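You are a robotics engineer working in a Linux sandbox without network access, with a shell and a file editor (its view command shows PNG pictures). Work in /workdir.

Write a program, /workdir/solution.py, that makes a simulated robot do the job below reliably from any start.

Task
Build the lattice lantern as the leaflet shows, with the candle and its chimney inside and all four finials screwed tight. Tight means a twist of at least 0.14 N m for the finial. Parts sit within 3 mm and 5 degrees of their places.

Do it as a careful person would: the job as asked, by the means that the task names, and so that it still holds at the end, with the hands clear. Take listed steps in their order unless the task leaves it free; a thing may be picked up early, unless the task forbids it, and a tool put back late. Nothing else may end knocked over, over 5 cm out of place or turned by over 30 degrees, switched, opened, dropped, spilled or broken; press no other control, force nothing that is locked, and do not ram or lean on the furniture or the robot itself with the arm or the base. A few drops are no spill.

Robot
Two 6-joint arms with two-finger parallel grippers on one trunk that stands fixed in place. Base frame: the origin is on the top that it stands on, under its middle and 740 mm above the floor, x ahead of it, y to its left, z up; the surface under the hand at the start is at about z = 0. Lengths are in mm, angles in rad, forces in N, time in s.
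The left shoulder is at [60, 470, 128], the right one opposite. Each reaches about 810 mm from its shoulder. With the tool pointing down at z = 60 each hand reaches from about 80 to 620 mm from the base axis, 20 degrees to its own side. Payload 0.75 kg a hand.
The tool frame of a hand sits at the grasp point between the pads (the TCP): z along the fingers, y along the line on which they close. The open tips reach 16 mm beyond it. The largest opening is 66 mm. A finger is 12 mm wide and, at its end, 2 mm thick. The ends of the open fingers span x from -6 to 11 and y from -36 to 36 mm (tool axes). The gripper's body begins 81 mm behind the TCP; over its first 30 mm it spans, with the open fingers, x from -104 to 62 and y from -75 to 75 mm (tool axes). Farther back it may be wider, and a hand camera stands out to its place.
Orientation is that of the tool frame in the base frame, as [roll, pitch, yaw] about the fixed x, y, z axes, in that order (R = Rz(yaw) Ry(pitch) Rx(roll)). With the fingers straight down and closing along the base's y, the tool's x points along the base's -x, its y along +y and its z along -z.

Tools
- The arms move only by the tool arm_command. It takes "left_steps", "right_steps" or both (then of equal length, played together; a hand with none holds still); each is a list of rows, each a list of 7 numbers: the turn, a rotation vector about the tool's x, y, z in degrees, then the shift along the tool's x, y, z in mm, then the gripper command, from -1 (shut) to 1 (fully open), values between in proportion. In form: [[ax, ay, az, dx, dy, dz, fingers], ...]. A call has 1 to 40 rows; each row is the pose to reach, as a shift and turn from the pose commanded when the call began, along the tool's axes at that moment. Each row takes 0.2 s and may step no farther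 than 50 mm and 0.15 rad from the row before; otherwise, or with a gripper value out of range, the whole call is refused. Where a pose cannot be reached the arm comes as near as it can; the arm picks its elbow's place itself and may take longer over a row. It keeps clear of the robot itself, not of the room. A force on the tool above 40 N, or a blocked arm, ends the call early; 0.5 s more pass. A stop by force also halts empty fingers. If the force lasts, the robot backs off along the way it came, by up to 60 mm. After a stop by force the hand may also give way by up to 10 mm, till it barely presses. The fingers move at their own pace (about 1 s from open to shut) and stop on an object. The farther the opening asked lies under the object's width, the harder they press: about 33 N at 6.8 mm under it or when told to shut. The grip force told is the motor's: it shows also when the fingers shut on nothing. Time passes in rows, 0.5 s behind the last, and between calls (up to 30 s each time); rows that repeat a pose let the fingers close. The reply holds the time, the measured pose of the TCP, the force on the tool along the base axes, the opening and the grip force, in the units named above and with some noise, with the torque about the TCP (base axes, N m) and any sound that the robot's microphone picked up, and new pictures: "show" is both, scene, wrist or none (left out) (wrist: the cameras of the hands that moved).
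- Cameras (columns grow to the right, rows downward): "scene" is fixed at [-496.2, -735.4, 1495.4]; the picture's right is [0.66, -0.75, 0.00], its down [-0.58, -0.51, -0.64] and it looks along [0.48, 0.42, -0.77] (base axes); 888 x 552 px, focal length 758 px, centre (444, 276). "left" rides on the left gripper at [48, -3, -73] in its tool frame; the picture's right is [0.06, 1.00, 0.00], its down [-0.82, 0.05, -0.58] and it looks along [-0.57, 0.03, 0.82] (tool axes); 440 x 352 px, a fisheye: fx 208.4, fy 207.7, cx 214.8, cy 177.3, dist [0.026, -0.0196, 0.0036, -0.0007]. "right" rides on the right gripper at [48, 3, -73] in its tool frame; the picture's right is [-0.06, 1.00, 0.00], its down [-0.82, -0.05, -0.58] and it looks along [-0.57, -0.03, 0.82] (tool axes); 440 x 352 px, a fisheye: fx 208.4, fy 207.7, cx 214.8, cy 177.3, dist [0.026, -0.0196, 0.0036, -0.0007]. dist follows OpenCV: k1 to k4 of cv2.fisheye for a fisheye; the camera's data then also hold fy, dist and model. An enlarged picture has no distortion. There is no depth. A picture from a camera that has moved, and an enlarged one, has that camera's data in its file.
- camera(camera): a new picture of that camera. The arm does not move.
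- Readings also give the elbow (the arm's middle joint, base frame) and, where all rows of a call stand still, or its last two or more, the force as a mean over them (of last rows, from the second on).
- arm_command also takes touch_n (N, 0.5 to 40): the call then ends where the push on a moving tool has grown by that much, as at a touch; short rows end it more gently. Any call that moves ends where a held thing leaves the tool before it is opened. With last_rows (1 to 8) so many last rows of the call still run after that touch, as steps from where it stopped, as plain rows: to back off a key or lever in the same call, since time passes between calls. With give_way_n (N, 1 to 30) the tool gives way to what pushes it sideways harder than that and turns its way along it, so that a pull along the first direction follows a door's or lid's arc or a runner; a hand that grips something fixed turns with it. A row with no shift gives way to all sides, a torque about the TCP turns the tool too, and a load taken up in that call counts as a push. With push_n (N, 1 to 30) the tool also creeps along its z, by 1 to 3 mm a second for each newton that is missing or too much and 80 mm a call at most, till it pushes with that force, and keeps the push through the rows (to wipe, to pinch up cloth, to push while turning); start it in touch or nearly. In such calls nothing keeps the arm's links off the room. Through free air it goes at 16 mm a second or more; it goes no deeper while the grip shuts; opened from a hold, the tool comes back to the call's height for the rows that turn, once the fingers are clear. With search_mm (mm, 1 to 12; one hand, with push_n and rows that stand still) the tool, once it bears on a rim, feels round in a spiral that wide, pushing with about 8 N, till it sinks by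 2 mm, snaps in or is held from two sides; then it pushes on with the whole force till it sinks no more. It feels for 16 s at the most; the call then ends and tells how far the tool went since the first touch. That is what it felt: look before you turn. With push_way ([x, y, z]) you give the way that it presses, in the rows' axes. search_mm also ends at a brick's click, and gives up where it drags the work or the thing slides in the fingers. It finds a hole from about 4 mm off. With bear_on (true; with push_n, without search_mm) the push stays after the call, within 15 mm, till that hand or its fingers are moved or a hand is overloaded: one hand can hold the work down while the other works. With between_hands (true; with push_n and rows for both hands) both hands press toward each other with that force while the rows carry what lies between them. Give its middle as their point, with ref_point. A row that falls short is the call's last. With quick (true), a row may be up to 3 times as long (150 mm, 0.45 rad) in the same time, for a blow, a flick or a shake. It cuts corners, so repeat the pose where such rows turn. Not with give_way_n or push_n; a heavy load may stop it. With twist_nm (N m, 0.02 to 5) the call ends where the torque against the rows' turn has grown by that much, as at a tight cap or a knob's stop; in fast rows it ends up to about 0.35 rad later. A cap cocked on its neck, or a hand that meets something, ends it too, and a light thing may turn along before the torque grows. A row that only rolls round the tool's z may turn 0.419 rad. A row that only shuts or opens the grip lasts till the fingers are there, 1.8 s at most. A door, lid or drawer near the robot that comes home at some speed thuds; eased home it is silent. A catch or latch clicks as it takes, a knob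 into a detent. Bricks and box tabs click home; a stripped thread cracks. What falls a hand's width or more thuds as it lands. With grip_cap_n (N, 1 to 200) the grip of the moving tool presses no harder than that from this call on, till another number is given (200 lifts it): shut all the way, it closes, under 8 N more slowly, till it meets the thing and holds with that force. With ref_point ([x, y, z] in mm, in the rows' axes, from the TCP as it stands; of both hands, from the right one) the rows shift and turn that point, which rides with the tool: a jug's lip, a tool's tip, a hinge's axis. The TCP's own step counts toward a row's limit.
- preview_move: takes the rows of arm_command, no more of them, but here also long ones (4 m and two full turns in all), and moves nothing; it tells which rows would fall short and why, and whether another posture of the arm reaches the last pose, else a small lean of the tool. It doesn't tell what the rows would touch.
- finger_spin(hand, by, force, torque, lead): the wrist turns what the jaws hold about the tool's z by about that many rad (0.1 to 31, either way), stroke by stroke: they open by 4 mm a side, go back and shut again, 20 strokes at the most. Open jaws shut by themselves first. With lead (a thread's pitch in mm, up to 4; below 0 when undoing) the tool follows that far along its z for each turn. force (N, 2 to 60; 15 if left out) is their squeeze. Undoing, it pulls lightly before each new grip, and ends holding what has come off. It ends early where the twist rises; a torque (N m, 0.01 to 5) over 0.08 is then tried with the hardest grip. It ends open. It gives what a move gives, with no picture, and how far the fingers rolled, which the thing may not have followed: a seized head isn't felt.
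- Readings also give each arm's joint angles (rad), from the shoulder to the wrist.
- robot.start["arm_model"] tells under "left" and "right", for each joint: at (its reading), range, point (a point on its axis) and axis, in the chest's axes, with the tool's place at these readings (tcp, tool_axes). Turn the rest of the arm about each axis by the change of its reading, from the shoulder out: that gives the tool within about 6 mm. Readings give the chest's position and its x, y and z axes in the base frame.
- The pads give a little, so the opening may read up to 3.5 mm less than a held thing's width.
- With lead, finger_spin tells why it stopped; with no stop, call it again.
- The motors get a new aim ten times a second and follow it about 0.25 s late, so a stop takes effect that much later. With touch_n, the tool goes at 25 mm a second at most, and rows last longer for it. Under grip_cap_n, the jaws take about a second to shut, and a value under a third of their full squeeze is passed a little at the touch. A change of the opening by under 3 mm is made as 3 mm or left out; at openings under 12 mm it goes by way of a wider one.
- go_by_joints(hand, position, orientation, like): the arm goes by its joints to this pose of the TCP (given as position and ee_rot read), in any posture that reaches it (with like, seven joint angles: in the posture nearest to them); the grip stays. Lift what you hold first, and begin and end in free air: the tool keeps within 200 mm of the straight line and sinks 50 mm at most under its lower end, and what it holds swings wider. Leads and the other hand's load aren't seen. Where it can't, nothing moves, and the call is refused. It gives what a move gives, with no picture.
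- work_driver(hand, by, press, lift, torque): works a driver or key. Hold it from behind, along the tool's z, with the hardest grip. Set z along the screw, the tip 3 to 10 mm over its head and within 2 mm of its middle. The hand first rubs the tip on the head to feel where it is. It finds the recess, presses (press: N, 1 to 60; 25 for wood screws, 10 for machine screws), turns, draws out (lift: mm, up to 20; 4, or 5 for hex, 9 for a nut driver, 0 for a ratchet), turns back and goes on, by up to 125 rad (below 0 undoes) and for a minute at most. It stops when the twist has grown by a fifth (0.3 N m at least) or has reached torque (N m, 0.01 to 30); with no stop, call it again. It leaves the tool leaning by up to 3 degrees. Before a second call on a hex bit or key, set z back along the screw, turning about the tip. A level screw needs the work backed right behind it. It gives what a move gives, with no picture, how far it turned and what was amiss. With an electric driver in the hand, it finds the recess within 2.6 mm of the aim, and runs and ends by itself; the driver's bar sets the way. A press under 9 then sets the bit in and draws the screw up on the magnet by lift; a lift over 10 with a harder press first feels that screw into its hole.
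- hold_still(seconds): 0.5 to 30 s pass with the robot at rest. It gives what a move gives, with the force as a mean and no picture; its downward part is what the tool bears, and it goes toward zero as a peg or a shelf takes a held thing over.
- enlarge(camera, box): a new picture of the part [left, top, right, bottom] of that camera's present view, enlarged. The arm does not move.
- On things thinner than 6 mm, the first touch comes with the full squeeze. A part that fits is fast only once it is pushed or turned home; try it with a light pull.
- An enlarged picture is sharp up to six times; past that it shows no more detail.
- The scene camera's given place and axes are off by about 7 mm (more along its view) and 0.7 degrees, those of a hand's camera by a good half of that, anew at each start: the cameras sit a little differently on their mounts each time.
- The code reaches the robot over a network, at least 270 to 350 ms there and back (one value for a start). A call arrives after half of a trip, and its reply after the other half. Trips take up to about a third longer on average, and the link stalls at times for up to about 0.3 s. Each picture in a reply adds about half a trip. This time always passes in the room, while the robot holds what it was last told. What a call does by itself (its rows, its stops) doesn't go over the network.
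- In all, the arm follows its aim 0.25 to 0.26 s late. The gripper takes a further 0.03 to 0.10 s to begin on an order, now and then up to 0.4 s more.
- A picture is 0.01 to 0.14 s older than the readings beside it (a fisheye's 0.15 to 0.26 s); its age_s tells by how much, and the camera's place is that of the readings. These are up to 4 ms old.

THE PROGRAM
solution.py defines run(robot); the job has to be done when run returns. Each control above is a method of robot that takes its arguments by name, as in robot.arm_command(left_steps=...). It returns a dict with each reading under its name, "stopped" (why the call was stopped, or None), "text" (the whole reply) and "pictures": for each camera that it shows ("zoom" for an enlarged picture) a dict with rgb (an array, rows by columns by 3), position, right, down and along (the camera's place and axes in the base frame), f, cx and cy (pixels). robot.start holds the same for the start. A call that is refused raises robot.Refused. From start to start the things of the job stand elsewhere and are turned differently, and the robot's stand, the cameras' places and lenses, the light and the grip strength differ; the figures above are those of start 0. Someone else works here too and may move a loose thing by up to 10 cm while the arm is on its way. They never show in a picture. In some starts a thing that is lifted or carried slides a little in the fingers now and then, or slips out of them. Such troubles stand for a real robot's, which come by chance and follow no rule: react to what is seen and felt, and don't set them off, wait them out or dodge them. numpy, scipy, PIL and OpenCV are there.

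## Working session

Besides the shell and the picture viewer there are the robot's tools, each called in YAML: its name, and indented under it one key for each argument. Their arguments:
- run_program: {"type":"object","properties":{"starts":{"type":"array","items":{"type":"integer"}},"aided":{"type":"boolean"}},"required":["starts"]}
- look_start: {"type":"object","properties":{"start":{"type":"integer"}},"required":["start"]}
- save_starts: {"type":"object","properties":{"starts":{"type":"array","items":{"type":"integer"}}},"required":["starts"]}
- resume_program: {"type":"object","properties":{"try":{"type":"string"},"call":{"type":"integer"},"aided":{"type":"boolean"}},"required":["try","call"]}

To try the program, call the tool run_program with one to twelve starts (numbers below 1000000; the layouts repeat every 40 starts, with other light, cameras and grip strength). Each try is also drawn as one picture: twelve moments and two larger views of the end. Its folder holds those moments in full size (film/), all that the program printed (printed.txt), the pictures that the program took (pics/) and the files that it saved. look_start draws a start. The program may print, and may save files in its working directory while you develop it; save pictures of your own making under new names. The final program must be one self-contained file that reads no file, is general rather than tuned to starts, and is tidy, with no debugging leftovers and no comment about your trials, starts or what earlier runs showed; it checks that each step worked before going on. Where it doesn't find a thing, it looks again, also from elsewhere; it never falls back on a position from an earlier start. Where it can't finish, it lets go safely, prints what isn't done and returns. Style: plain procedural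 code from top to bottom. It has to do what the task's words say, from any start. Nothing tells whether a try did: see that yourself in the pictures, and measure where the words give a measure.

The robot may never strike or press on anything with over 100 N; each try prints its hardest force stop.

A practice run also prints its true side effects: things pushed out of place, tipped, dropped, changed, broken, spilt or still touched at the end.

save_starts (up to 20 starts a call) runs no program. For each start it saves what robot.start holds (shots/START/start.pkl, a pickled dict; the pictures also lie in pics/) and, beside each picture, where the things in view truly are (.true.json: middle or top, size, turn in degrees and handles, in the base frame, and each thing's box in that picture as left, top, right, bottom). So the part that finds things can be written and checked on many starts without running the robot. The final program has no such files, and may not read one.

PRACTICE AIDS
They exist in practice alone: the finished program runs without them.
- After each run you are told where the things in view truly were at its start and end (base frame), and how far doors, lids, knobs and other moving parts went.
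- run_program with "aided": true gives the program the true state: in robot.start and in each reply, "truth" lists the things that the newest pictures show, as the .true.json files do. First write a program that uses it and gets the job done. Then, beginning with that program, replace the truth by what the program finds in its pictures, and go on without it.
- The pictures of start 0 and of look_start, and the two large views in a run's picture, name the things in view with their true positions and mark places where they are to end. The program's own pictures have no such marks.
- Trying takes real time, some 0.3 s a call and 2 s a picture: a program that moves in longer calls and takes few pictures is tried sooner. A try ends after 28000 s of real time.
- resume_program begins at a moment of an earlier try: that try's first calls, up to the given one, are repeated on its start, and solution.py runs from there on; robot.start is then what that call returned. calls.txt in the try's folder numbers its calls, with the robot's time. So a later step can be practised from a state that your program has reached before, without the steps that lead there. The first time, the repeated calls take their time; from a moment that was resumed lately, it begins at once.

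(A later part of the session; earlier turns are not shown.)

```bash
cd /workdir && cat src/f_search.py src/g_grasp.py
```

```text
# ---------------------------------------------------------------- finding things

WORK_AREA = np.array([[50.0, -550.0], [570.0, 420.0]])
RESTS = {  # the ways a thing can rest: its lean in degrees, the turn after which it looks the same, steps in that turn
    "base": [(0, 90, 24)], "frame": [(0, 90, 24)], "hood": [(0, 90, 15)], "cup": [(0, 360, 1)],
    "candle": [(0, 360, 1), (90, 180, 18)], "chimney": [(0, 360, 1), (90, 180, 24)],
    "post": [(0, 90, 6), (90, 180, 36)], "panel": [(0, 180, 30), (90, 180, 36)],
    "finial": [(0, 360, 1), (102, 360, 20), (140, 360, 12)]}


def ground(points):
    """The height of the table, or of the board where that lies under the points."""
    if "board" not in CELL:
        return np.full(len(points), 12.0)
    local = (points[:, :2] - CELL["board"]["T"][:2, 3]) @ CELL["board"]["T"][:2, :2]
    return 12.0 * np.all(np.abs(local) < SHAPES["board"]["corners"].max(0)[:2], 1)


def edge_maps(view, known):
    """For eight directions, how much each pixel speaks for an edge; zero on known things and in a wide border."""
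    size = 1 + 2 * max(1, round(1.3 * view["f"] / view["range"]))
    if "maps" not in view:
        maps, floor = [], 2.5 + 0.04 * view["rgb"].mean(2)
        for angle in np.arange(8) * np.pi / 8:
            cos, sin = float(np.cos(angle)), float(np.sin(angle))
            clean = length(view["dx"] * sin - view["dy"] * cos) - 1.5 * length(view["dx"] * cos + view["dy"] * sin)
            clean = np.maximum(clean - 0.7, 0)
            maps.append(cv2.blur(cv2.dilate(clean / (clean + floor), np.ones((size, size))), (3, 3)))
        view["maps"] = (100 * (maps - 0.6 * cv2.blur(np.mean(maps, 0), (3 * size, 3 * size))) - 15).astype(np.int8)
    free = np.ones(view["rgb"].shape[:2], np.uint8)
    for thing in known + view["robot"]:
        for body in SHAPES[thing["kind"]]["solids"]:
            points = apply(thing["T"], body["points"][:, :3])
            points = points[apply(inverse(view["T"]), points)[:, 2] > 20]
            if len(points) > 2 and points[:, 2].max() > 14:
                hull = cv2.convexHull(project(view, points).round().astype(np.int32))
                cv2.polylines(cv2.fillConvexPoly(free, hull, 0), [hull], True, 0, size + 2)
    return np.pad(view["maps"] * (free > 0), ((0, 0), (300, 300), (300, 300)))


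def evidence(view, maps, thing, places):
    """How much the view speaks for the thing, as it is turned, with its middle at each of the nearby places."""
    eye, total = view["T"][:3, 3], np.zeros(len(places))
    pixels = project(view, places)
    within = inside(view, pixels, -30)
    if within.any():
        points, ways = contour(thing, eye)
        few = np.arange(0, len(points), 1 + len(points) // 130)
        few = few[~hidden(eye, points[few], [thing])]
        offsets = project(view, points[few])
        strides = project(view, points[few] + ways[few]) - offsets
        bins = np.round(np.arctan2(strides[:, 1], strides[:, 0]) * 8 / np.pi).astype(int) % 8
        offsets = np.clip(offsets - project(view, middle_of(thing)), -265, 265).round().astype(int)
        row = np.array([1, maps.shape[2]])
        index = ((pixels[within].round().astype(int) + 300) @ row)[:, None] + (offsets @ row + bins * maps[0].size)
        total[within] = maps.take(index).sum(1) / (100 * len(few) + 1)
    return total


def resting_turns(kind):
    return [turn(z=np.radians((k - steps // 2) * period / steps)) @ turn(x=np.radians(lean))
            for lean, period, steps in RESTS[kind] for k in range(steps)]


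def search(kind, views, known, centres, turns, pitch):
    """Poses of a thing that rests near one of the centres in one of the turns, the likeliest first."""
    maps, found = [edge_maps(view, known) for view in views], []
    grid = np.mgrid[-12 * pitch:12.5 * pitch:pitch, -12 * pitch:12.5 * pitch:pitch, 0:13:6].reshape(3, -1).T
    span = np.ptp(SHAPES[kind]["corners"], axis=0).max() / 2
    for places in [grid + (x, y, 0.0) for x, y in centres]:
        levels = [ground(places + corner) for corner in square(span, 0)]
        places = places[(places[:, 2] >= np.min(levels, 0)) & (places[:, 2] <= np.max(levels, 0))]
        for R in turns:
            centred = pose(-middle_of({"kind": kind, "T": R})) @ R
            middles = places - UP * apply(centred, SHAPES[kind]["corners"])[:, 2].min()
            thing = {"kind": kind, "T": pose(middles.mean(0)) @ centred}
            scores = sum(evidence(view, edges, thing, middles) for view, edges in zip(views, maps))
            for _ in range(2):
                best = scores.argmax()
                found.append({"kind": kind, "T": pose(middles[best]) @ centred, "score": scores[best]})
                scores[length(middles - middles[best]) < 18] = -9
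    return sorted(found, key=lambda guess: -guess["score"])


def distinct(guesses, count, apart):
    """The first few guesses whose bottoms or middles lie apart from those of all earlier ones."""
    chosen = []
    for guess in guesses:
        if len(chosen) < count and all(length(middle_of(guess) - middle_of(other)) > apart for other in chosen):
            chosen.append(guess)
    return chosen


def patches(area):
    xs, ys = [(low + high) / 2 + 100 * (np.arange(n) - (n - 1) / 2) for low, high in np.transpose(area)
              for n in [np.ceil((high - low) / 100)]]
    return [(x, y) for x in xs for y in ys]


def pin_down(guess, views, known):
    """The best fitting pose close to a guess, also among poses that lean over the board's edge."""
    kind, centre, random = guess["kind"], middle_of(guess), np.random.default_rng(0)
    views = [view for view in views if inside(view, project(view, centre), -20)]
    turns = resting_turns(kind) + [pose(axes=guess["T"][:3, :3])]
    if np.ptp(ground(around(guess, 8))) > 0:
        most = 0.9 if kind == "finial" else 0.4
        turns += [turn(*np.eye(3)[k % 2] * random.uniform(-most, most)) @ turns[random.integers(len(turns))]
                  for k in range(6 * len(turns) + 20)]
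    guesses = search(kind, views, known, [centre[:2]], turns, 1.2)[:5]
    for thing in guesses:
        free = freedom([thing], [1.5, 1.5, 1.5, 0.04, 0.04, 0.08], middle_of(thing))
        thing["support"] = fit(views, [thing], known, [free] + unsure(views), (3, 2, 1.5))
        for view in views:
            view["T"] = view["believed"]
    return max(guesses, key=lambda thing: thing["support"])


def unsure(views):
    """Leave the views the small error that calibration does not take away."""
    return [freedom([view], [0.4] * 3 + [0.0015] * 3, view["focus"]) for view in views]


def refit(views, targets, frees, reaches):
    """Fit the targets among all known things, and leave the views where they were believed to be."""
    support = fit(views, targets, THINGS, frees + unsure(views), reaches)
    for view in views:
        view["T"] = view["believed"]
    return support


def identify(kind, count, views, area=WORK_AREA):
    """Up to count things of that kind that the views show and that are not known yet."""
    found = []
    for guess in distinct(search(kind, views, THINGS, patches(area), resting_turns(kind), 4), count + 3, 18):
        found.append(dict(pin_down(guess, views, THINGS), first=guess["score"]))
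    return found


def find_board(views):
    boards = [{"kind": "board", "T": shift(*CELL["base"]["T"][:2, 3] + (x, y))} for x in (-20, -80, 40) for y in (0, -60, 60)]
    for board in boards:
        board["support"] = fit(views, [board], THINGS, [freedom([board], [15, 15, 0, 0, 0, 0.015])], (35, 8, 3))
        if board["support"] > 0.35:
            break
    CELL["board"] = max(boards, key=lambda board: board.get("support", 0))
    THINGS.append(CELL["board"])


def look_down(hand, target):
    choices = viewpoints(hand, target, (380, 420), (1.0, 1.5), 1500)
    travel(hand, min(choices, key=lambda joints: abs(joints[5]) + abs(joints[3]) + 3 * tool_pose(hand, joints)[2, 2]))


def find_base():
    for hand in HANDS:
        look_down(hand, (340, 0, 0))
        for view in snap(hand, block(200, 500, -160, 160, 0, 100)):
            guesses = distinct(search("base", [view], [], patches([[200, -200], [500, 200]]), resting_turns("base"), 4), 3, 12)
            for base in guesses:
                base["support"] = fit([view], [base], [], [freedom([base], [4, 4, 10, 0.04, 0.04, 0.04])], (22, 8, 3, 2))
            base = max(guesses, key=lambda guess: guess["support"])
            if base["support"] > 0.45:
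                CELL["base"] = {"kind": "base", "T": shift(*base["T"][:2, 3], 12) @ turn(z=yaw_of(base["T"]))}
                return
        park(hand)
    raise Setback("the lantern's base is not to be seen")


def survey_views():
    """Pictures of the whole work area, from the fixed camera and from both hands."""
    (x0, y0), (x1, y1) = WORK_AREA
    ys = np.linspace(y0, y1, 5)
    strips = [[block(a, b, c - 15, d + 15, 0, 60) for a, b in ((x0, (x0 + x1) / 2 + 15), ((x0 + x1) / 2 - 15, x1))]
              for c, d in zip(ys, ys[1:])]
    views = [view for strip in strips for tile in strip for view in snap("scene", tile)]
    for hand, mine in (("left", strips[:1:-1]), ("right", strips[:2])):
        for strip in mine:
            look_down(hand, np.mean(strip, (0, 1)))
            views += [view for tile in strip for view in snap(hand, tile)]
        park(hand)
    return views


def begin(robot):
    CELL.update(robot=robot, calls=-1, lenses=robot.start["pictures"], scene=camera_pose(robot.start["pictures"]["scene"]))
    for hand in HANDS:
        ARMS[hand] = {"stand": SHOULDERS[hand], "zero": np.zeros(6), "held": None, "opening": 66.0, "adrift": True}
    take_readings(robot.start)
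    for hand, arm in ARMS.items():
        arm["mount"] = arm["given mount"] = inverse(arm["read"]) @ camera_pose(robot.start["pictures"][hand])
    THINGS[:] = [{"kind": "room", "T": np.eye(4)}, {"kind": "unknown", "T": np.eye(4)}]
    for hand in sorted(HANDS, key=lambda hand: -ARMS[hand]["read"][2, 3]):
        park(hand)



# ---------------------------------------------------------------- choosing grasps

PAD = np.array([3.0, 0.0, 10.0])
PARTS = {  # width between the pads, squeeze, equal turns round the axis, spots to pinch, tilts of the hand in degrees
    "cup": (60, 20, 24, [(0, 0, 12)], range(-30, 41, 10)),
    "candle": (32, 15, 24, [(0, 0, 49)], range(-70, 71, 10)),
    "chimney": (52, 15, 24, [(0, 0, 92)], range(-70, 71, 10)),
    "post": (22, 33, 4, [(0, 0, 115)], range(-65, 66, 5)),
    "panel": (5, 33, 2, [(x, 0, 112) for x in (0, -25, 25)], range(-70, 71, 10)),
    "frame": (30, 33, 4, [(0, 52, 7.5), (0, -52, 7.5)], range(-30, 31, 10)),
    "hood": (23, 25, 4, [(0, 0, 42)], range(-30, 41, 10)),
    "finial": (22, 25, 24, [(1.5, 0, 10), (-1.5, 0, 10)], (-100, -70, -60, -30, 0, 30, 60, 70, 100))}
LIFT = 45.0


def pinch(spot, tilt):
    """The tool's pose, in a thing's own axes, with the pads at spot and the hand tilted from above."""
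    return pose(spot) @ turn(y=np.pi + np.radians(tilt)) @ pose(-PAD)


def comfort(joints):
    """Zero for a posture well within the arm's reach, and less near its limits."""
    return -30 * max(0, 1.0 - joints[2]) - 15 * max(0, 0.6 - joints[4]) - abs(joints[3]) ** 2 - 0.3 * abs(joints[5])


def surroundings(*left_out):
    """The solids of everything else, and of the loose things alone."""
    others = all_but(*left_out)
    return bodies(others), bodies([thing for thing in others if thing["kind"] not in ("room", "board")])


def merit(hand, tool, heights, opening, solids):
    """How good it is to move the hand straight up or down through these heights above the pose tool."""
    poses = [shift(z=height) @ tool for height in heights]
    postures = [reach(hand, T) for T in poses] if abs(tool[2, 1]) < 0.14 else [None]
    if any(joints is None for joints in postures) or np.ptp(postures, axis=0).max() > 1.2:
        return -np.inf
    room = 20.0
    for joints in postures:
        parts = arm_parts(hand, joints, opening)
        room = min(gap(parts[1:3], solids[0], room), gap(parts[3:], solids[1], room) + 3)
        if room < 4 or gap(parts[3:], solids[0], 0) < 0:
            return -np.inf
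    return 12 * np.log(room / 20) + min(map(comfort, postures))


def best_turn(hand, kind, grip, T, heights, spare, solids):
    """Of the poses in which a thing at T looks the same, the one that suits the grip best, with its merit."""
    width, _, turns, _, _ = PARTS[kind]
    level = np.arctan2(T[2, 1], T[2, 0]) if turns > 4 else 0
    poses = [T @ turn(z=level + 2 * np.pi * k / turns) for k in range(turns)]
    merits = [merit(hand, S @ grip, heights, min(66, width + spare), solids) for S in poses]
    return max(merits), poses[np.argmax(merits)]


def plan_move(thing, goal, hover, drops=(0,), pinches=None, rights_itself=0):
    """The best way to take a thing and lower it to goal from hover mm above; it may be let go some drop higher."""
    kind, solids, plans = thing["kind"], surroundings(thing), [{"merit": -np.inf}]
    for hand, (spot, tilt) in product(HANDS, pinches or product(*PARTS[kind][3:])):
        grip = pinch(spot, tilt)
        lean = np.radians(np.clip(abs(tilt) - 38, 0, rights_itself))
        rock = shift(z=PARTS[kind][0] / 2 * np.sin(lean)) @ turn(y=-np.sign(tilt) * lean)
        taking, start = best_turn(hand, kind, grip, thing["T"], (0, LIFT / 2, LIFT), 14, solids)
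        for drop in drops if taking > -np.inf else ():
            giving, end = best_turn(hand, kind, rock @ grip, goal, np.linspace(drop, hover, 4), 8, solids)
            plans.append({"merit": taking + giving - 0.4 * drop - 0.04 * abs(tilt - 15), "hand": hand, "thing": thing,
                          "grip": grip, "start": start, "end": end @ rock, "drop": drop, "tilt": tilt})
    return max(plans, key=lambda plan: plan["merit"])
```

```bash
cd /workdir && cat src/h_handle.py tools/hooks.py tools/resume.py tools/dv.sh tools/show.py tools/build.sh
```

```text
# ---------------------------------------------------------------- taking things and putting them in place

def miss(hand, T, point):
    """How far a point (tool frame) is from where it would be with the tool at T."""
    return difference(T @ pose(point), tool_pose(hand) @ pose(point))


def steer(hand, T, point, within, tries=5):
    for _ in range(tries):
        if length(miss(hand, T, point) * (1, 1, 0.2, 20, 20, 40)) < within:
            break
        servo(hand, T, point)


def look_at(points, cameras):
    return [view for camera in cameras for view in snap(camera, points)]


def grasp(plan):
    hand, thing = plan["hand"], plan["thing"]
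    arm, (width, squeeze) = ARMS[hand], PARTS[thing["kind"]][:2]
    thing["T"], arm["opening"] = plan["start"], min(66.0, width + 14.0)
    travel(hand, reach(hand, shift(z=LIFT) @ thing["T"] @ plan["grip"]))
    views = look_at(around(thing, 15), (hand, "scene"))
    if refit(views, [thing], [freedom([thing], [2, 2, 0.3, 0.01, 0.01, 0.04])], (6, 2.5, 1.5)) < 0.25:
        raise Setback(f"the {thing['kind']} is not where it was")
    tool = thing["T"] @ plan["grip"]
    move_straight(hand, shift(z=18) @ tool)
    steer(hand, shift(z=16) @ tool, PAD, 1.5, 3)
    move_straight(hand, shift(z=1) @ tool, 6)
    steer(hand, tool, PAD, 0.7, 3)
    set_fingers(hand, 0, squeeze)
    if not -4.5 < arm["width"] - width < 3:
        raise Setback(f"the fingers missed the {thing['kind']}")
    arm.update(held=thing, grasp=inverse(tool_pose(hand)) @ thing["T"])


def watch(hand, focus, radius, postures):
    """Bring the idle hand to where it sees the focus from the side, clear of the other arm in these postures."""
    other = [part for joints in postures for part in moving_parts(OTHER[hand], joints)]
    obstacles, sights = bodies(THINGS + other), all_but(ARMS[OTHER[hand]]["held"]) + other[:4]
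    first = unit((camera_place(OTHER[hand], postures[0])[:3, 3] - focus)[:2])

    def worth(joints):
        eye = camera_place(hand, joints)[:3, 3]
        room = gap(moving_parts(hand, joints), obstacles, 45)
        return (min(room - 45, 5 * (room - 30)) / 10 - 6 * hidden(eye, ball(focus, radius), sights).mean() + comfort(joints) / 3
                - 2 * (unit((eye - focus)[:2]) @ first) ** 2 - length(eye - focus) / 60)

    travel(hand, max(viewpoints(hand, focus, (150, 330), (0.3, 0.9), 1000), key=worth))


def locate(views, thing, spread, about=None, axes=None):
    """Fit the lantern and then a thing at it to the same views, so that the one is known closely against the other."""
    base, seated = CELL["base"], [other for other in all_but(thing) if "seat" in other]
    marks = [other for other in seated if other["kind"] in GUIDES.values()]
    frees = ([freedom([base] + seated, [1.5, 1.5, 0, 0, 0, 0.015])] + unsure(views)
             + [freedom([mark], [0.15, 0.15, 0, 0.001, 0.001, 0.004]) for mark in marks])
    fit(views, [base] + marks, THINGS, frees, (6, 2))
    free = freedom([thing], spread, about, axes)
    fit(views, [thing], THINGS, [free], (4 * max(spread), 2.5))
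    fit(views, [thing, base] + marks, THINGS, [free] + frees, (1.5,))


def measure(hand, seat, slip):
    """Find where the held thing lies in the fingers, and where the lantern is."""
    arm, tool = ARMS[hand], tool_pose(hand)
    points = np.vstack([around(arm["held"], 12), ball(apply(place_of(seat), (0, 0, seat["entry"] - 10)), 45)])
    locate(look_at(points, (hand, OTHER[hand], "scene")), arm["held"], slip * np.array([1, 0.4, 1, 0.008, 0.025, 0.008]),
           apply(tool, PAD), tool[:3, :3])
    arm["grasp"] = inverse(tool) @ arm["held"]["T"]


GUIDES = {"candle": "cup", "chimney": "cup", "panel": "post", "hood": "frame"}


def place_of(seat):
    """Where a part belongs, given the play of the parts that guide it."""
    T = CELL["base"]["T"] @ seat["T"]
    guides = [thing for thing in THINGS if "seat" in thing and thing["kind"] == GUIDES.get(seat["kind"])
              and length(difference(thing["T"], T)[:2]) < 60]
    tops = [apply(guide["T"] - CELL["base"]["T"] @ guide["seat"]["T"], UP * SHAPES[guide["kind"]]["corners"].max(0))
            for guide in guides]
    return shift(*np.mean(tops, 0)[:2]) @ T if guides else T


def tool_over(hand, seat, height):
    return place_of(seat) @ shift(z=height) @ inverse(ARMS[hand]["grasp"])


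def height_over(thing, seat):
    return thing["T"][2, 3] - place_of(seat)[2, 3]


def sway(hand, T, sizes):
    """Press towards T while the hand sways to and fro through it, in ever new directions."""
    command = commands_for(hand, [reach(hand, T, 0.1)])[0]
    k = np.arange(24)[:, None]
    swings = np.sin(np.pi * k / 23) * np.cos([1.0, 1.0, 0, 0.9, 0.9, 0.7] * k) * np.cos(0.3 * k - np.pi / 2 * np.arange(6))
    send({hand: [nudged(command, swing * sizes) for swing in swings]})


def enter(hand, seat):
    """Start the held thing into its seat."""
    arm, entry = ARMS[hand], seat["entry"]
    depth = min(entry, 9)
    for attempt in range(4):
        move_straight(hand, tool_over(hand, seat, entry + 7), 8)
        measure(hand, seat, 1)
        steer(hand, tool_over(hand, seat, entry + 3), arm["grasp"][:3, 3], 0.6)
        for height in (entry, entry - 2, entry - 4, entry - depth):
            if height_over(arm["held"], seat) > max(height, 1.0):
                servo(hand, tool_over(hand, seat, max(height, height_over(arm["held"], seat) - 4)), arm["grasp"][:3, 3], 0.8)
        for size in (2, 3):
            if height_over(arm["held"], seat) > entry - depth / 2:
                sway(hand, tool_over(hand, seat, entry - 6), np.array([size, size, 0, 0, 0, 0.01]))
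        if height_over(arm["held"], seat) < entry - depth / 2:
            return
        move_straight(hand, tool_over(hand, seat, entry + 14), 8)
    raise Setback(f"the {seat['kind']} does not go in")


def push_home(hand, seat, drop):
    arm, kind = ARMS[hand], seat["kind"]
    if height_over(arm["held"], seat) > drop + 30:
        set_fingers(hand, 0, 4)
        while height_over(arm["held"], seat) > drop + 12:
            before = height_over(arm["held"], seat)
            move_straight(hand, tool_over(hand, seat, max(drop + 8, before - 30)), 5)
            if height_over(arm["held"], seat) > before - 2:
                raise Setback(f"the {kind} sticks")
    move_straight(hand, tool_over(hand, seat, drop - 1), 4)
    if not drop and height_over(arm["held"], seat) > 1:
        sway(hand, tool_over(hand, seat, -2), np.array([1.5, 1.5, 0, 0.015, 0.015, 0.04]))


def let_go(hand, rise):
    arm = ARMS[hand]
    thing, arm["held"] = arm["held"], None
    set_fingers(hand, PARTS[thing["kind"]][0] + 8)
    move_straight(hand, shift(z=rise) @ tool_pose(hand), 10)


def is_seated(thing, seat):
    views = look_at(around(thing, 25), (*HANDS, "scene"))
    thing["T"] = place_of(seat) @ shift(z=2)
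    locate(views, thing, [1, 1, 3, 0.015, 0.015, 0.06], middle_of(thing))
    error = difference(thing["T"], place_of(seat))
    log("RESULT", thing["kind"], error * DEG, thing["support"])
    return np.all(np.abs(error) < (2, 2, 1.8, 0.035, 0.035, 0.06))


SEATS = [{"kind": kind, "T": T, "entry": entry, "hover": hover} for kind, entry, hover, places in (
    ("cup", 4, 130, [shift(z=22)]), ("candle", 8, 90, [shift(z=26)]), ("chimney", 14, 85, [shift(z=26)]),
    ("post", 146, 162, [shift(x, y, 16) for y in (-52, 52) for x in (52, -52)]),
    ("panel", 119, 145, [turn(z=k * np.pi / 2) @ shift(0, -52, 22) for k in (0, 1, 3, 2)]),
    ("frame", 21, 38, [shift(z=141)]), ("finial", 9, 26, [shift(x, y, 153) for x, y in RODS]),
    ("hood", 6, 50, [shift(z=147)])) for T in places]


def fill(seat):
    kind = seat["kind"]
    drops = (0, 10, 20, 30) if kind in ("post", "panel") else (0,)
    if "part" in seat:
        plan = plan_move(seat["part"], place_of(seat), LIFT)
        park(OTHER[plan["hand"]])
        hand = plan["hand"]
        turns = PARTS[kind][2]
        seat["T"] = seat["T"] @ turn(z=round(yaw_of(inverse(place_of(seat)) @ plan["start"]) * turns / 2 / np.pi) * 2 * np.pi / turns)
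        grasp(plan)
        sway(hand, tool_over(hand, seat, 0), np.array([1.5, 1.5, 0, 0.015, 0.015, 0.04]))
        push_home(hand, seat, 0)
        let_go(hand, LIFT)
    else:
        plan = max([plan_move(thing, place_of(seat), seat["hover"], drops) for thing in THINGS
                    if thing["kind"] == kind and "seat" not in thing], key=lambda plan: plan["merit"])
        log("PLAN", kind, plan["hand"], plan["tilt"], plan["drop"], plan["merit"])
        hand, seat["T"] = plan["hand"], seat["T"] @ inverse(place_of(seat)) @ plan["end"]
        grasp(plan)
        move_straight(hand, shift(z=LIFT) @ tool_pose(hand), 8)
        postures = [reach(hand, tool_over(hand, seat, height), 0.1) for height in (seat["entry"], plan["drop"], seat["hover"])]
        travel(hand, postures[-1])
        watch(OTHER[hand], apply(place_of(seat), (0, 0, seat["entry"] + 5)), 25, postures)
        measure(hand, seat, 2.5)
        enter(hand, seat)
        push_home(hand, seat, plan["drop"])
        let_go(hand, LIFT if seat["entry"] > 100 else seat["hover"])
    seat["part"], plan["thing"]["seat"] = plan["thing"], seat
    done = is_seated(plan["thing"], seat)
    park(OTHER[hand])
    return done


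def set_down(plan):
    hand = plan["hand"]
    arm = ARMS[hand]
    grasp(plan)
    move_straight(hand, shift(z=LIFT) @ tool_pose(hand), 8)
    travel(hand, reach(hand, shift(z=LIFT) @ plan["end"] @ plan["grip"]))
    tool = plan["end"] @ inverse(arm["grasp"])
    move_straight(hand, shift(z=8) @ tool, 8)
    move_straight(hand, shift(z=-1) @ tool, 3)
    steer(hand, shift(z=-1) @ tool, PAD, 0.3, 1)
    let_go(hand, LIFT)
    plan["thing"]["T"] = pose(np.r_[plan["thing"]["T"][:2, 3], ground(plan["thing"]["T"][None, :3, 3])])
    log(refit(look_at(around(plan["thing"], 20), (hand, "scene")), [plan["thing"]], [freedom([plan["thing"]], [3, 3, 0, 0, 0, 0])], (10, 3, 1.5)))

# ---- development hooks (never in the final program)
import pickle, time, traceback, os
np.set_printoptions(suppress=True, linewidth=220, precision=2)
def log(*a):
    with open('dev.txt', 'a') as f: print(CELL.get('calls'), *a, file=f)
def dump(name, obj):
    with open(name, 'ab') as f: pickle.dump(obj, f)
def state(): return ({k: v for k, v in CELL.items() if k != 'robot'} | {'lenses': {c: dict(l, rgb=np.broadcast_to(np.uint8(0), l['rgb'].shape[:2] + (0,))) for c, l in CELL['lenses'].items()}}, ARMS, THINGS)
def checkpoint(tag):
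    log('CHECKPOINT', tag, 'cpu', round(time.process_time())); dump('states.pkl', (CELL['calls'], tag, state()))
def restore(robot, blob):
    c, a, t = pickle.loads(blob); CELL.update(c, robot=robot); ARMS.update(a); THINGS[:] = t
def slim(v): return {k: x for k, x in v.items() if k not in ('rgb', 'dx', 'dy', 'seat', 'maps')}
_snap = snap; ZOOMS = []
def snap(camera, points):
    vs = _snap(camera, points)
    for v in vs: v['call'] = CELL['calls']; ZOOMS.append(0); v['zoom'] = len(ZOOMS) - 1; dump('views.pkl', slim(v))
    return vs
_fit = fit
QUIET = []
def fit(views, targets, things, frees, reaches=(6, 2.5, 1.5)):
    before = [t['T'] for t in targets]; vb = [v['T'] for v in views]
    s = _fit(views, targets, things, frees, reaches)
    if not QUIET and reaches[-1] < 2:
        log(' fit', ' '.join('%s %.2f' % (t['kind'], t.get('support', 0)) for t in targets[:2]), '|', ' '.join('%s%s %.2f/%d' % (v.get('camera', '?')[0], v.get('call'), v.get('support', 0), v.get('seen', 0)) for v in views[:4]), '|',
            *[np.round(f['basis'] @ f['moved'] * [1, 1, 1, 57.3, 57.3, 57.3], 1) for f in frees[:2]])
        dump('fits.pkl', dict(call=CELL['calls'], views=[slim(v) for v in views], targets=[slim(t) for t in targets], things=[slim(t) for t in things], before=before, vb=vb))
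    return s
_take = take_readings
def take_readings(reply):
    r = _take(reply); CELL['reply'] = {k: v for k, v in reply.items() if k not in ('pictures', 'arm_model')}
    dump('reads.pkl', dict(CELL['reply'], call=CELL['calls']))
    if reply['stopped']: log('STOPPED', reply['stopped'])
    return r
_adjust = adjust
def adjust(s):
    m = _adjust(s); CELL['misfits'] = (len(m),len(s)); return m
DEG = np.array([1, 1, 1, 57.3, 57.3, 57.3])
_servo = servo
def servo(hand, T, point, *a, **k):
    e0 = miss(hand, T, point); r = _servo(hand, T, point, *a, **k); e1 = miss(hand, T, point)
    log('  servo', np.round(e1[:3], 1), 'z %.1f' % apply(tool_pose(hand), point)[2])
    return r
_set_fingers = set_fingers
def set_fingers(hand, *a, **k):
    _set_fingers(hand, *a, **k); log('  fingers', hand, a, ARMS[hand]['width'], CELL['reply'][hand + '_grasp_force'], CELL['reply'].get('sound', ''))
_send = send
def send(poses, **k):
    J = lambda h, T: joints_for(inverse(SHOULDERS[h]) @ T)
    pre = {h: (ARMS[h]['joints'], J(h, ARMS[h]['command'])) for h in poses}
    r = _send(poses, **k)
    for h in poses: dump('moves.pkl', dict(call=CELL['calls'], hand=h, q0=pre[h][0], c0=pre[h][1], rows=[J(h, T) for T in poses[h][-4:]], n=len(poses[h]), q1=ARMS[h]['joints'], held=ARMS[h]['held'] and ARMS[h]['held']['kind']))
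    return r
def _wrap(name):
    f = globals()[name]
    def g(hand, T, *a, **k):
        r = f(hand, T, *a, **k); point = ARMS[hand]['grasp'][:3, 3] if ARMS[hand]['held'] else PAD
        log('  ' + name[:5], '->', np.round(miss(hand, T, point) * DEG, 1), 'z %.1f' % apply(tool_pose(hand), point)[2], 'lead', np.round(lead_of(hand) * 1000).astype(int), 'Fz %d' % CELL['reply'][hand + '_ft_force'][2])
        return r
    globals()[name] = g
_wrap('sway'); _wrap('move_straight')
def relink():
    for t in THINGS:
        if 'seat' in t:
            k = min(range(len(SEATS)), key=lambda k: 1000 * (SEATS[k]['kind'] != t['kind']) + length(difference(SEATS[k]['T'], t['seat']['T'])[:2])); SEATS[k] = t['seat']
# tools/resume.py RUN TAG main.py -> dev solution.py that restores that checkpoint
exec(open('/workdir/tools/env.py').read())
import base64,zlib,subprocess
run,tag,main=sys.argv[1:4]
n,tag,st=[s for s in loads(rundir(run)+'/states.pkl') if s[1]==tag or str(s[0])==tag][-1]
open('/tmp/blob.py','w').write('import base64, zlib\nBLOB = zlib.decompress(base64.b64decode(%r))\n'%base64.b64encode(zlib.compress(pickle.dumps(st))))
subprocess.run(['/workdir/tools/build.sh','/tmp/blob.py',main]); print('resume',os.path.basename(rundir(run)),'call',n)
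#!/bin/bash
cat /workdir/runs/$1/dev.txt | sed 's/  */ /g; s/\[ /[/g; s/ \]/]/g; s/-0\. /0 /g; s/-0\.\]/0]/g; s/\. / /g; s/\.\]/]/g; s/\b0\././g' | cut -c1-${2:-190}
# tools/show.py RUN call [call..]  -> overlays of the fits made at those calls
exec(open('/workdir/tools/env.py').read())
run=sys.argv[1]; F=loads(rundir(run)+'/fits.pkl'); ims=[]; L=[]
for c in sys.argv[2:]:
    f=[f for f in F if f['call']==int(c)][-1]
    for v in f['views'][:4]:
        V=reload_view(run,v); sc=520/V['rgb'].shape[0]; im=overlay(V,f['targets'] if not os.environ.get('RAW') else [],f['things'],sc)
        w=im.shape[1]; im=im[:,max(0,w//2-260):w//2+260]; ims.append(im); L.append('%s %s'%(v['camera'],v['call']))
sheet(ims,3 if len(ims)!=4 else 2,labels=L)
#!/bin/bash
# tools/build.sh main.py  -> dev solution.py
cd /workdir; cat src/[a-y]_*.py tools/hooks.py "$@" > solution.py; python3 -m py_compile solution.py
```

resume_program:
  try: "018_start3"
  call: 640

```text
start 3: the program ran to its end; ended at 1089 s after 1 calls; force stops 3, the hardest at 40 N; side effects: none; picture: runs/019_start3/film.png
truly, at the start (base frame, mm): grooved post middle [380.0, 325.0, 75.0], turned -90.0 degrees; lattice panel middle [240.0, 295.0, 71.0], turned 0.0 degrees; grooved post middle [380.0, 270.0, 75.0], turned -90.0 degrees; lattice panel middle [240.0, 250.0, 71.0], turned 0.0 degrees; grooved post middle [380.0, 215.0, 75.0], turned -90.0 degrees; lattice panel middle [240.0, 205.0, 71.0], turned 0.0 degrees; grooved post middle [380.0, 160.0, 75.0], turned -90.0 degrees; lattice panel middle [240.0, 160.0, 71.0], turned 0.0 degrees; candle cup middle [170.0, -141.0, 21.0], turned 124.0 degrees; pillar candle middle [246.0, -158.0, 42.0], turned -104.0 degrees; chimney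 middle [241.0, -341.0, 65.0], turned 109.0 degrees; top frame middle [396.0, -176.0, 18.0], turned -172.0 degrees; copper hood middle [393.0, -340.0, 38.0], turned 112.0 degrees; finial middle [136.0, -8.0, 9.0], turned -170.0 degrees; finial middle [123.0, -271.0, 9.0], turned 176.0 degrees; finial middle [122.0, -319.0, 9.0], turned 15.0 degrees
truly, at the end (base frame, mm): grooved post middle [403.0, 30.0, 91.0], turned -85.0 degrees; lattice panel middle [370.0, 126.0, 93.0], turned -42.0 degrees; grooved post middle [300.0, 20.0, 91.0], turned -84.0 degrees; lattice panel middle [240.0, 250.0, 71.0], turned 0.0 degrees; grooved post middle [393.0, 134.0, 91.0], turned -84.0 degrees; lattice panel middle [240.0, 205.0, 71.0], turned 0.0 degrees; grooved post middle [290.0, 123.0, 91.0], turned 95.0 degrees; lattice panel middle [239.0, 161.0, 71.0], turned 0.0 degrees; candle cup middle [346.0, 76.0, 43.0], turned -80.0 degrees; pillar candle middle [347.0, 76.0, 68.0], turned -69.0 degrees; chimney middle [347.0, 77.0, 91.0], turned -50.0 degrees; top frame middle [396.0, -176.0, 18.0], turned -172.0 degrees; copper hood middle [393.0, -340.0, 38.0], turned 112.0 degrees; finial middle [136.0, -8.0, 9.0], turned -170.0 degrees; finial middle [123.0, -271.0, 9.0], turned 176.0 degrees; finial middle [122.0, -319.0, 9.0], turned 15.0 degrees
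^^^^^^^^^^^^^^^^^^^^^^^^^^^^^^^^^^^^^^^^^^^^^^^^^^^^^^^^^^^^^^^^^^^^^^^^^^^^^^^^^^^^^^^^^^^^^^^
  File "solution.py", line 559, in travel
    follow(hand, path[1:-1] + list(between(path[-2], goal, 10)[-3:]) + [goal])
    ~~~~~~^^^^^^^^^^^^^^^^^^^^^^^^^^^^^^^^^^^^^^^^^^^^^^^^^^^^^^^^^^^^^^^^^^^^
  File "solution.py", line 551, in follow
    send({hand: poses[1:]})
    ~~~~^^^^^^^^^^^^^^^^^^^
  File "solution.py", line 1254, in send
    r = _send(poses, **k)
  File "solution.py", line 540, in send
    raise Setback(reply["stopped"] or "the arm fell short")
<run_path>.Setback: the arm fell short
```

```bash
cd /workdir && ls runs | tail -12; for r in 014_start3 015_start3 018_start3 019_start3; do echo == $r; wc -l runs/$r/calls.txt; head -2 runs/$r/calls.txt | cut -c1-150; tail -2 runs/$r/calls.txt | cut -c1-150; done; grep -n -i "stop" runs/019_start3/calls.txt | cut -c1-200 | head
```

```text
012_start18
012_start25
012_start3
013_start17
013_start19
013_start3
014_start3
015_start3
016_start3
017_start3
018_start3
019_start3
== 014_start3
195 runs/014_start3/calls.txt
1 0.9 s go_by_joints
2 6.0 s arm_command
194 348.6 s enlarge
195 355.3 s arm_command
== 015_start3
407 runs/015_start3/calls.txt
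1 0.9 s go_by_joints
2 6.0 s arm_command
406 661.3 s enlarge
407 667.5 s arm_command
== 018_start3
644 runs/018_start3/calls.txt
1 0.9 s go_by_joints
2 6.0 s arm_command
643 1110.0 s enlarge
644 1110.5 s enlarge
== 019_start3
641 runs/019_start3/calls.txt
1 0.9 s go_by_joints
2 6.0 s arm_command
640 1086.9 s arm_command
641 1088.6 s arm_command
```

View /workdir/runs/019_start3/film.png

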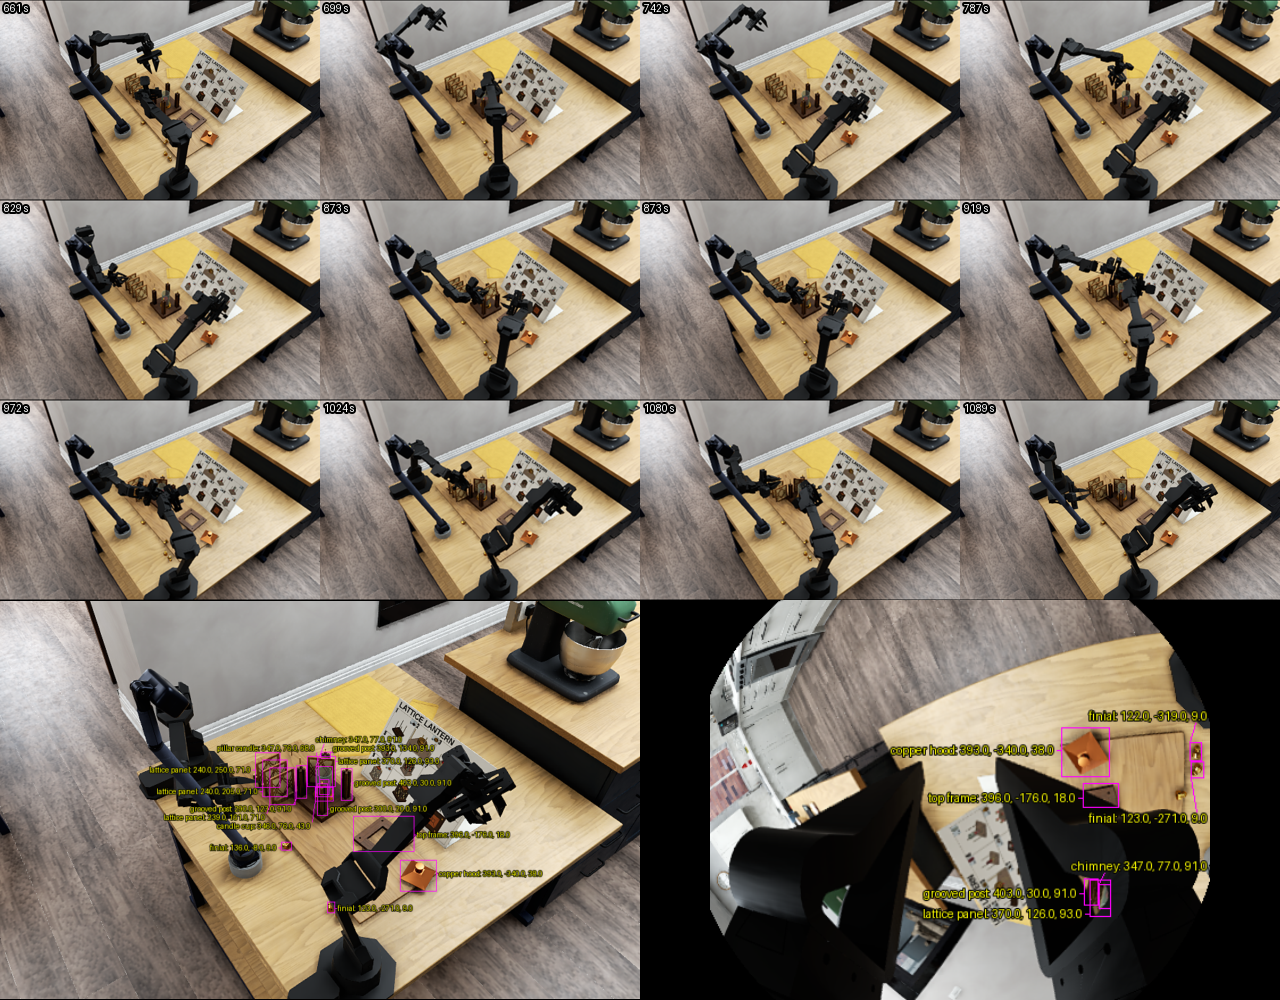

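```bash
cd /workdir && paste <(cut -d' ' -f1,2,4 runs/018_start3/calls.txt) <(cut -d' ' -f2 runs/019_start3/calls.txt) | awk '{d=$2-$4; if (d-p>0.25||p-d>0.25) print $0, d; p=d}' | head -30; ls runs/019_start3; tools/dv.sh 018_start3 150 | grep -v servo | sed -n 1,60p
```

```text
523 894.6 arm_command	892.3 2.3
535 919.0 arm_command	915.5 3.5
554 941.2 arm_command	937.2 4
568 962.8 arm_command	958.5 4.3
571 977.1 arm_command	972.2 4.9
591 1003.2 arm_command	997.1 6.1
592 1005.4 arm_command	998.0 7.4
593 1007.2 arm_command	999.1 8.1
594 1009.2 arm_command	1000.1 9.1
595 1011.2 arm_command	1001.7 9.5
609 1041.2 arm_command	1028.7 12.5
631 1083.6 arm_command	1070.7 12.9
634 1089.0 arm_command	1075.6 13.4
641 1105.2 arm_command	1088.6 16.6
642 1109.7 arm_command	 1109.7
643 1110.0 enlarge	 1110
644 1110.5 enlarge	 1110.5
calls.txt
dev.txt
film
film.png
printed.txt
reads.pkl
solution.py
states.pkl
412 fit post .65 | r411 .65/119 s412 .00/0 | [.1 .7 0 .2 0 .1] [0 0 0 0 0 0]
413 move_ -> [-.1 -.4 3.3 .5 -.2 .1] z 163.8 lead [1 -45 8 -3 -12 3] Fz 4
414 move_ -> [-.4 -1.2 -2.1 -.1 .2 -.3] z 152.1 lead [0 -48 10 -3 -9 9] Fz 3
418 fingers right (0, 33) 21.2 32.8 
419 sway -> [-3.6 -1.9 -5.5 -.2 .7 .5] z 33.5 lead [0 -6 6 6 -10 -5] Fz 14
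420 move_ -> [-3.5 -2.3 -6.5 -.4 .6 0] z 33.5 lead [-1 -14 19 11 -13 -2] Fz 15
421 sway -> [-3.3 -2.9 -7.1 -1 .6 -.2] z 33.1 lead [2 4 9 9 -2 3] Fz 17
422 fingers right (30,) 30.0 .0 
423 move_ -> [.8 -3 -.3 -.4 -.1 -.1] z 183.4 lead [0 -27 -5 -2 2 -4] Fz -7
425 fit post .66 base .62 | r424 .60/248 s425 .65/777 | [.7 .2 1 -.2 .5 -.1] [1.1 .6 0 0 0 .2]
425 RESULT post [-1.11 -.73 2.97 -.23 .48 -.23] .657639087104205
430 fit post .66 | r429 .66/106 s430 .00/0 | [.3 .4 0 .2 -.1 -.3] [0 0 -.1 0 0 0]
431 move_ -> [.3 1.2 -.7 -.1 .2 0] z 164.7 lead [-2 -41 -7 -4 -2 1] Fz 5
432 move_ -> [.2 1.1 -1.4 -.4 .2 .1] z 148.4 lead [-1 -3 -8 -4 1 0] Fz 5
436 fingers right (0, 33) 21.2 33.3 
437 sway -> [-.9 -.3 .7 .2 -.1 .1] z 27.3 lead [2 -20 6 -3 -10 0] Fz 0
438 move_ -> [-.8 -.1 2 .1 .1 -.1] z 25.0 lead [2 -48 2 0 -4 0] Fz 1
439 fingers right (30,) 30.0 .0 
440 move_ -> [.1 -.8 -2.2 -.4 -.1 -.1] z 188.1 lead [1 -41 -9 0 0 -2] Fz -6
442 fit post .68 base .65 | r441 .66/217 s442 .66/779 | [.5 -.3 -2.3 -.3 .1 .7] [.1 -.1 0 0 0 .2]
442 RESULT post [.2 -.68 -.27 -.29 .08 .52] .6757151567169712
443 CHECKPOINT post cpu 2
447 fit post .48 | l446 .47/126 s447 .48/394 | [.5 -.2 -.1 -.2 -.2 -.2] [-.2 .1 .1 0 0 0]
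448 move_ -> [-.1 0 1.7 -.3 -.1 0] z 164.7 lead [-3 -47 5 2 -10 -3] Fz 4
449 move_ -> [-.3 1.8 -4 .2 .4 -.1] z 153.4 lead [1 -49 17 -3 -14 1] Fz 4
453 fingers left (0, 33) 21.2 33.2 
454 sway -> [-2.2 .6 -9.3 .9 .6 .2] z 37.3 lead [0 -21 0 -1 -3 -4] Fz 5
455 move_ -> [-1.5 .9 -6.3 .6 .4 -.1] z 33.3 lead [-4 8 2 0 -4 -4] Fz 5
456 sway -> [-3.2 .8 -6.9 .3 .8 .2] z 32.9 lead [-3 10 12 -8 -9 -7] Fz 6
457 fingers left (30,) 30.0 .0 
458 move_ -> [1.4 2.4 2 .1 -.3 0] z 190.4 lead [1 -9 -11 -2 2 7] Fz -8
461 fit post .60 base .56 | l459 .62/317 r460 .62/1198 s461 .64/1690 | [.5 .1 -1.8 .1 -.1 -.5] [.4 .4 0 0 0 .1]
461 RESULT post [.3 -.22 .24 .08 -.15 -.54] .602970219250418
462 CHECKPOINT post cpu 3
466 fit post .66 | l465 .62/173 s466 .67/388 | [.2 -.2 .1 .1 0 -.1] [-.1 .1 -.1 0 0 0]
467 move_ -> [1.1 1.1 .5 .1 .2 0] z 161.6 lead [7 -3 1 -1 -2 8] Fz 5
469 move_ -> [-2 0 -1.9 .1 .2 0] z 147.1 lead [4 -8 11 -4 -11 5] Fz 5
473 fingers left (0, 33) 21.2 33.3 
474 sway -> [-.2 .7 -1.4 .3 .2 .3] z 29.4 lead [-2 -34 0 -3 -1 -3] Fz 0
475 move_ -> [-.3 .6 -2.3 .2 .3 0] z 29.3 lead [1 -13 1 -6 0 -1] Fz 0
476 sway -> [.3 1.1 -2.9 .4 -.2 -.2] z 28.9 lead [-2 0 7 2 -5 -1] Fz 16
477 fingers left (30,) 30.0 .2 
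478 move_ -> [-.7 .8 .8 -.1 .1 .1] z 186.9 lead [0 -8 -9 -2 1 -6] Fz -8
481 fit post .74 base .63 | l479 .65/272 r480 .68/828 s481 .66/2027 | [-.1 -.3 -1.9 .2 -.2 -.4] [-.3 .1 0 0 0 .1]
481 RESULT post [.45 -.02 .05 .2 -.19 -.55] .737451115695205
482 CHECKPOINT post cpu 5
482 PLAN panel left -70 20 -27.69817946939045
485 fit panel .72 | l484 .80/155 s485 .66/227 | [-.3 -.4 -.1 -.1 .2 .1] [0 -.1 .1 0 0 0]
486 move_ -> [1.6 1 .3 .8 -.2 .2] z 141.7 lead [7 0 3 10 -5 9] Fz 7
489 move_ -> [.1 1.3 -.2 .2 -.2 -.3] z 125.2 lead [1 -6 10 9 -6 -4] Fz 7
493 fingers left (0, 33) 3.6 32.8 
494 move_ -> [1.9 1.9 1.2 0 -.4 .1] z 55.8 lead [0 -27 -10 2 6 3] Fz -11
499 fit panel .68 base .56 | l497 .70/275 r498 .57/781 s499 .67/1406 | [1.6 -.9 -.8 0 3.9 -.2] [.2 0 0 0 0 .1]
500 move_ -> [.7 2.3 2 .1 -.3 .1] z 158.0 lead [-3 -56 12 11 -5 -6] Fz 2
503 fit panel .68 base .58 | l501 .71/288 r502 .57/744 s503 .67/1396 | [-.3 0 -.4 0 -.1 0] [-.1 -.2 0 0 0 0]
511 sway -> [-.7 -1.1 10.5 -1 -.1 .1] z 136.5 lead [-1 -18 -7 7 4 0] Fz 3
512 fingers left (0, 4) 4.4 5.9 
513 move_ -> [-.5 -.1 3.3 -.5 -.1 -.2] z 103.8 lead [-3 -15 13 7 -7 -12] Fz 3
514 move_ -> [1.1 0 3.5 -.2 -.1 .1] z 70.4 lead [-2 -7 -1 5 -5 0] Fz 4
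515 move_ -> [1 .6 2.1 -.2 -.1 .1] z 59.9 lead [1 -7 5 6 -6 -5] Fz 5
```

```bash
cd /workdir
cat tools/env.py; cat /tmp/pl.py; cat tools/mkstate.py; cat /tmp/main.py; cat tools/truths.py; ls shots/0 shots/0/pics
```

```text
import os,glob
os.environ['OMP_NUM_THREADS']='1'
exec(compile(''.join(open(f).read() for f in sorted(glob.glob('/workdir/src/[a-y]_*.py'))),'/workdir/solution.py','exec'))
exec(open('/workdir/tools/dev.py').read())
def loads(f):
    out=[]
    with open(f,'rb') as h:
        while True:
            try: out.append(pickle.load(h))
            except EOFError: return out
def rundir(run): return sorted(glob.glob(f'/workdir/runs/{run}'))[-1]
def reload_view(run,v):
    c=loadpic(zooms(run)[v['zoom']]); return {**make_view(c,v['T']),**v}
def set_state(run,call=10**9):
    n,tag,(c,a,t)=[s for s in loads(rundir(run)+'/states.pkl') if s[0]<=call][-1]
    CELL.clear(); CELL.update(c); ARMS.update(a); THINGS[:]=t; return n,tag
class Fake:
    """ideal arms, no pictures"""
    Refused=ValueError
    def __init__(s,start): s.start=start; s.r=dict(start); s.T={h:pose(start[h+'_position'],Rotation.from_euler('xyz',start[h+'_ee_rot']).as_matrix()) for h in HANDS}; s.rows=0; s.n=0
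    def out(s):
        for h in HANDS: s.r[h+'_position']=s.T[h][:3,3]; s.r[h+'_ee_rot']=Rotation.from_matrix(s.T[h][:3,:3]).as_euler('xyz')
        s.n+=1; return s.r
    def go_by_joints(s,hand,position,orientation): s.T[hand]=pose(position,Rotation.from_euler('xyz',orientation).as_matrix()); return s.out()
    def arm_command(s,**k):
        for h in HANDS:
            if h+'_steps' in k:
                P=[np.eye(4)]+[nudged(np.eye(4),np.r_[r[3:6],np.radians(r[:3])]) for r in k[h+'_steps']]
                for a,b in zip(P,P[1:]): d=difference(a,b); assert length(d[:3])<=50 and length(d[3:])<=.15,d
                s.T[h]=s.T[h]@P[-1]; s.rows+=len(P)-1; s.r[h+'_width']=33*(1+k[h+'_steps'][-1][6])
        return s.out()

def zooms(run): return sorted(glob.glob(rundir(run)+'/pics/*zoom.png'),key=lambda f:int(os.path.basename(f).split('_')[0]))
class Replay:
    Refused=ValueError
    def __init__(s,run):
        s.start=pickle.load(open('/workdir/shots/%d/start.pkl'%int(rundir(run).split('start')[1]),'rb')); s.R=loads(rundir(run)+'/reads.pkl')[1:]; s.Z=zooms(run)
    def arm_command(s,**k): return s.R.pop(0)
    go_by_joints=arm_command
    def enlarge(s,**k): return {'pictures':{'zoom':loadpic(s.Z.pop(0))}}
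exec(open('/workdir/tools/env.py').read())
set_state('013_start3'); base=CELL['base']
if len(sys.argv)>1: base['T']=shift(float(sys.argv[1]),float(sys.argv[2]),12)@turn(z=np.radians(float(sys.argv[3])))
steps=[('cup',shift(z=22),130,(0,)),('candle',shift(z=25),90,(0,)),('chimney',shift(z=25),85,(0,))]
steps+=[('post',shift(x,y,18),157,(0,10,20,30)) for x,y in ((52,-52),(-52,-52),(52,52),(-52,52))]
steps+=[('panel',turn(z=a*np.pi/2)@shift(0,-52,22),135,(0,10,20,30)) for a in (0,1,3,2)]
steps+=[('frame',shift(z=143),32,(0,)),('hood',shift(z=149),45,(0,))]
for kind,seat,hover,drops in steps:
    t=time.time()
    P=[plan_move(th,base['T']@seat,hover,drops) for th in THINGS if th['kind']==kind and 'seat' not in th]
    p=max(P,key=lambda p:p['merit'])
    print(kind,[round(q['merit'],1) for q in P],p.get('hand'),p.get('tilt'),p.get('drop'),round(time.time()-t,1),end=' ')
    if 'hand' in p:
        print(reach(p['hand'],p['start']@p['grip']),reach(p['hand'],shift(z=hover)@p['end']@p['grip'])); p['thing'].update(T=p['end'],seat=seat)
    else: print()
exec(open('/workdir/tools/det_test.py').read().split("if __name__")[0])
run=sys.argv[1]; s=int(run.split('start')[1]); n,tag=set_state(run); V=[reload_view(run,v) for v in CELL.pop('survey')]; TR=truth(s)
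THINGS[1:]=[CELL['base']]; find_board(V)
for k,c,tl in sorted(TR,key=lambda t:t[0]=='finial'):
    g={'kind':k,'T':np.eye(4)}; g['T']=pose(c-middle_of(g))
    if k not in('post','panel','chimney') or tl: g=pin_down(g,V,THINGS)
    print(k,middle_of(g)-c,round(np.degrees(lean_of(g['T']))),tl)
    THINGS.append({'kind':k,'T':g['T']})
    if k=='panel': THINGS.append({'kind':'holder','T':g['T']})
pickle.dump((n,'things',(dict(CELL),ARMS,THINGS)),open(rundir(run)+'/states.pkl','ab'))
def run(robot):
    try:
        begin(robot); find_base(); log(CELL['base']['T'][:3,3]); calibrate(); log(CELL['misfits']); log(CELL['base']['T'][:3,3], yaw_of(CELL['base']['T']))
        checkpoint('calibrated')
        CELL['survey']=[slim(v) for v in survey_views()]
        checkpoint('survey')
        print(CELL['misfits'])
    except Exception: print(traceback.format_exc()[-400:])
import json,glob,sys
def load(s):
    out=[]
    for c in ['scene','left','right']:
        for t in json.load(open(f'/workdir/shots/{s}/pics/000_{c}.true.json'))['things']:
            if not any(o['name']==t['name'] and o.get('centre')==t.get('centre') for o in out): out.append(t)
    return out
if __name__=='__main__':
  for s in map(int,sys.argv[1:]):
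    print('---',s)
    T=sorted(load(s),key=lambda t:t['name'])
    last=None
    for t in T:
        if t['name']!=last: print('\n  ' if last else '  ',t['name'],end=': ')
        last=t['name']
        print([int(x) for x in t['centre']],int(t['yaw']),t['tilt'],end=' | ')
    print()
shots/0:
pics
start.pkl

shots/0/pics:
000_left.json
000_left.png
000_left.true.json
000_right.json
000_right.png
000_right.true.json
000_scene.json
000_scene.png
000_scene.true.json
```

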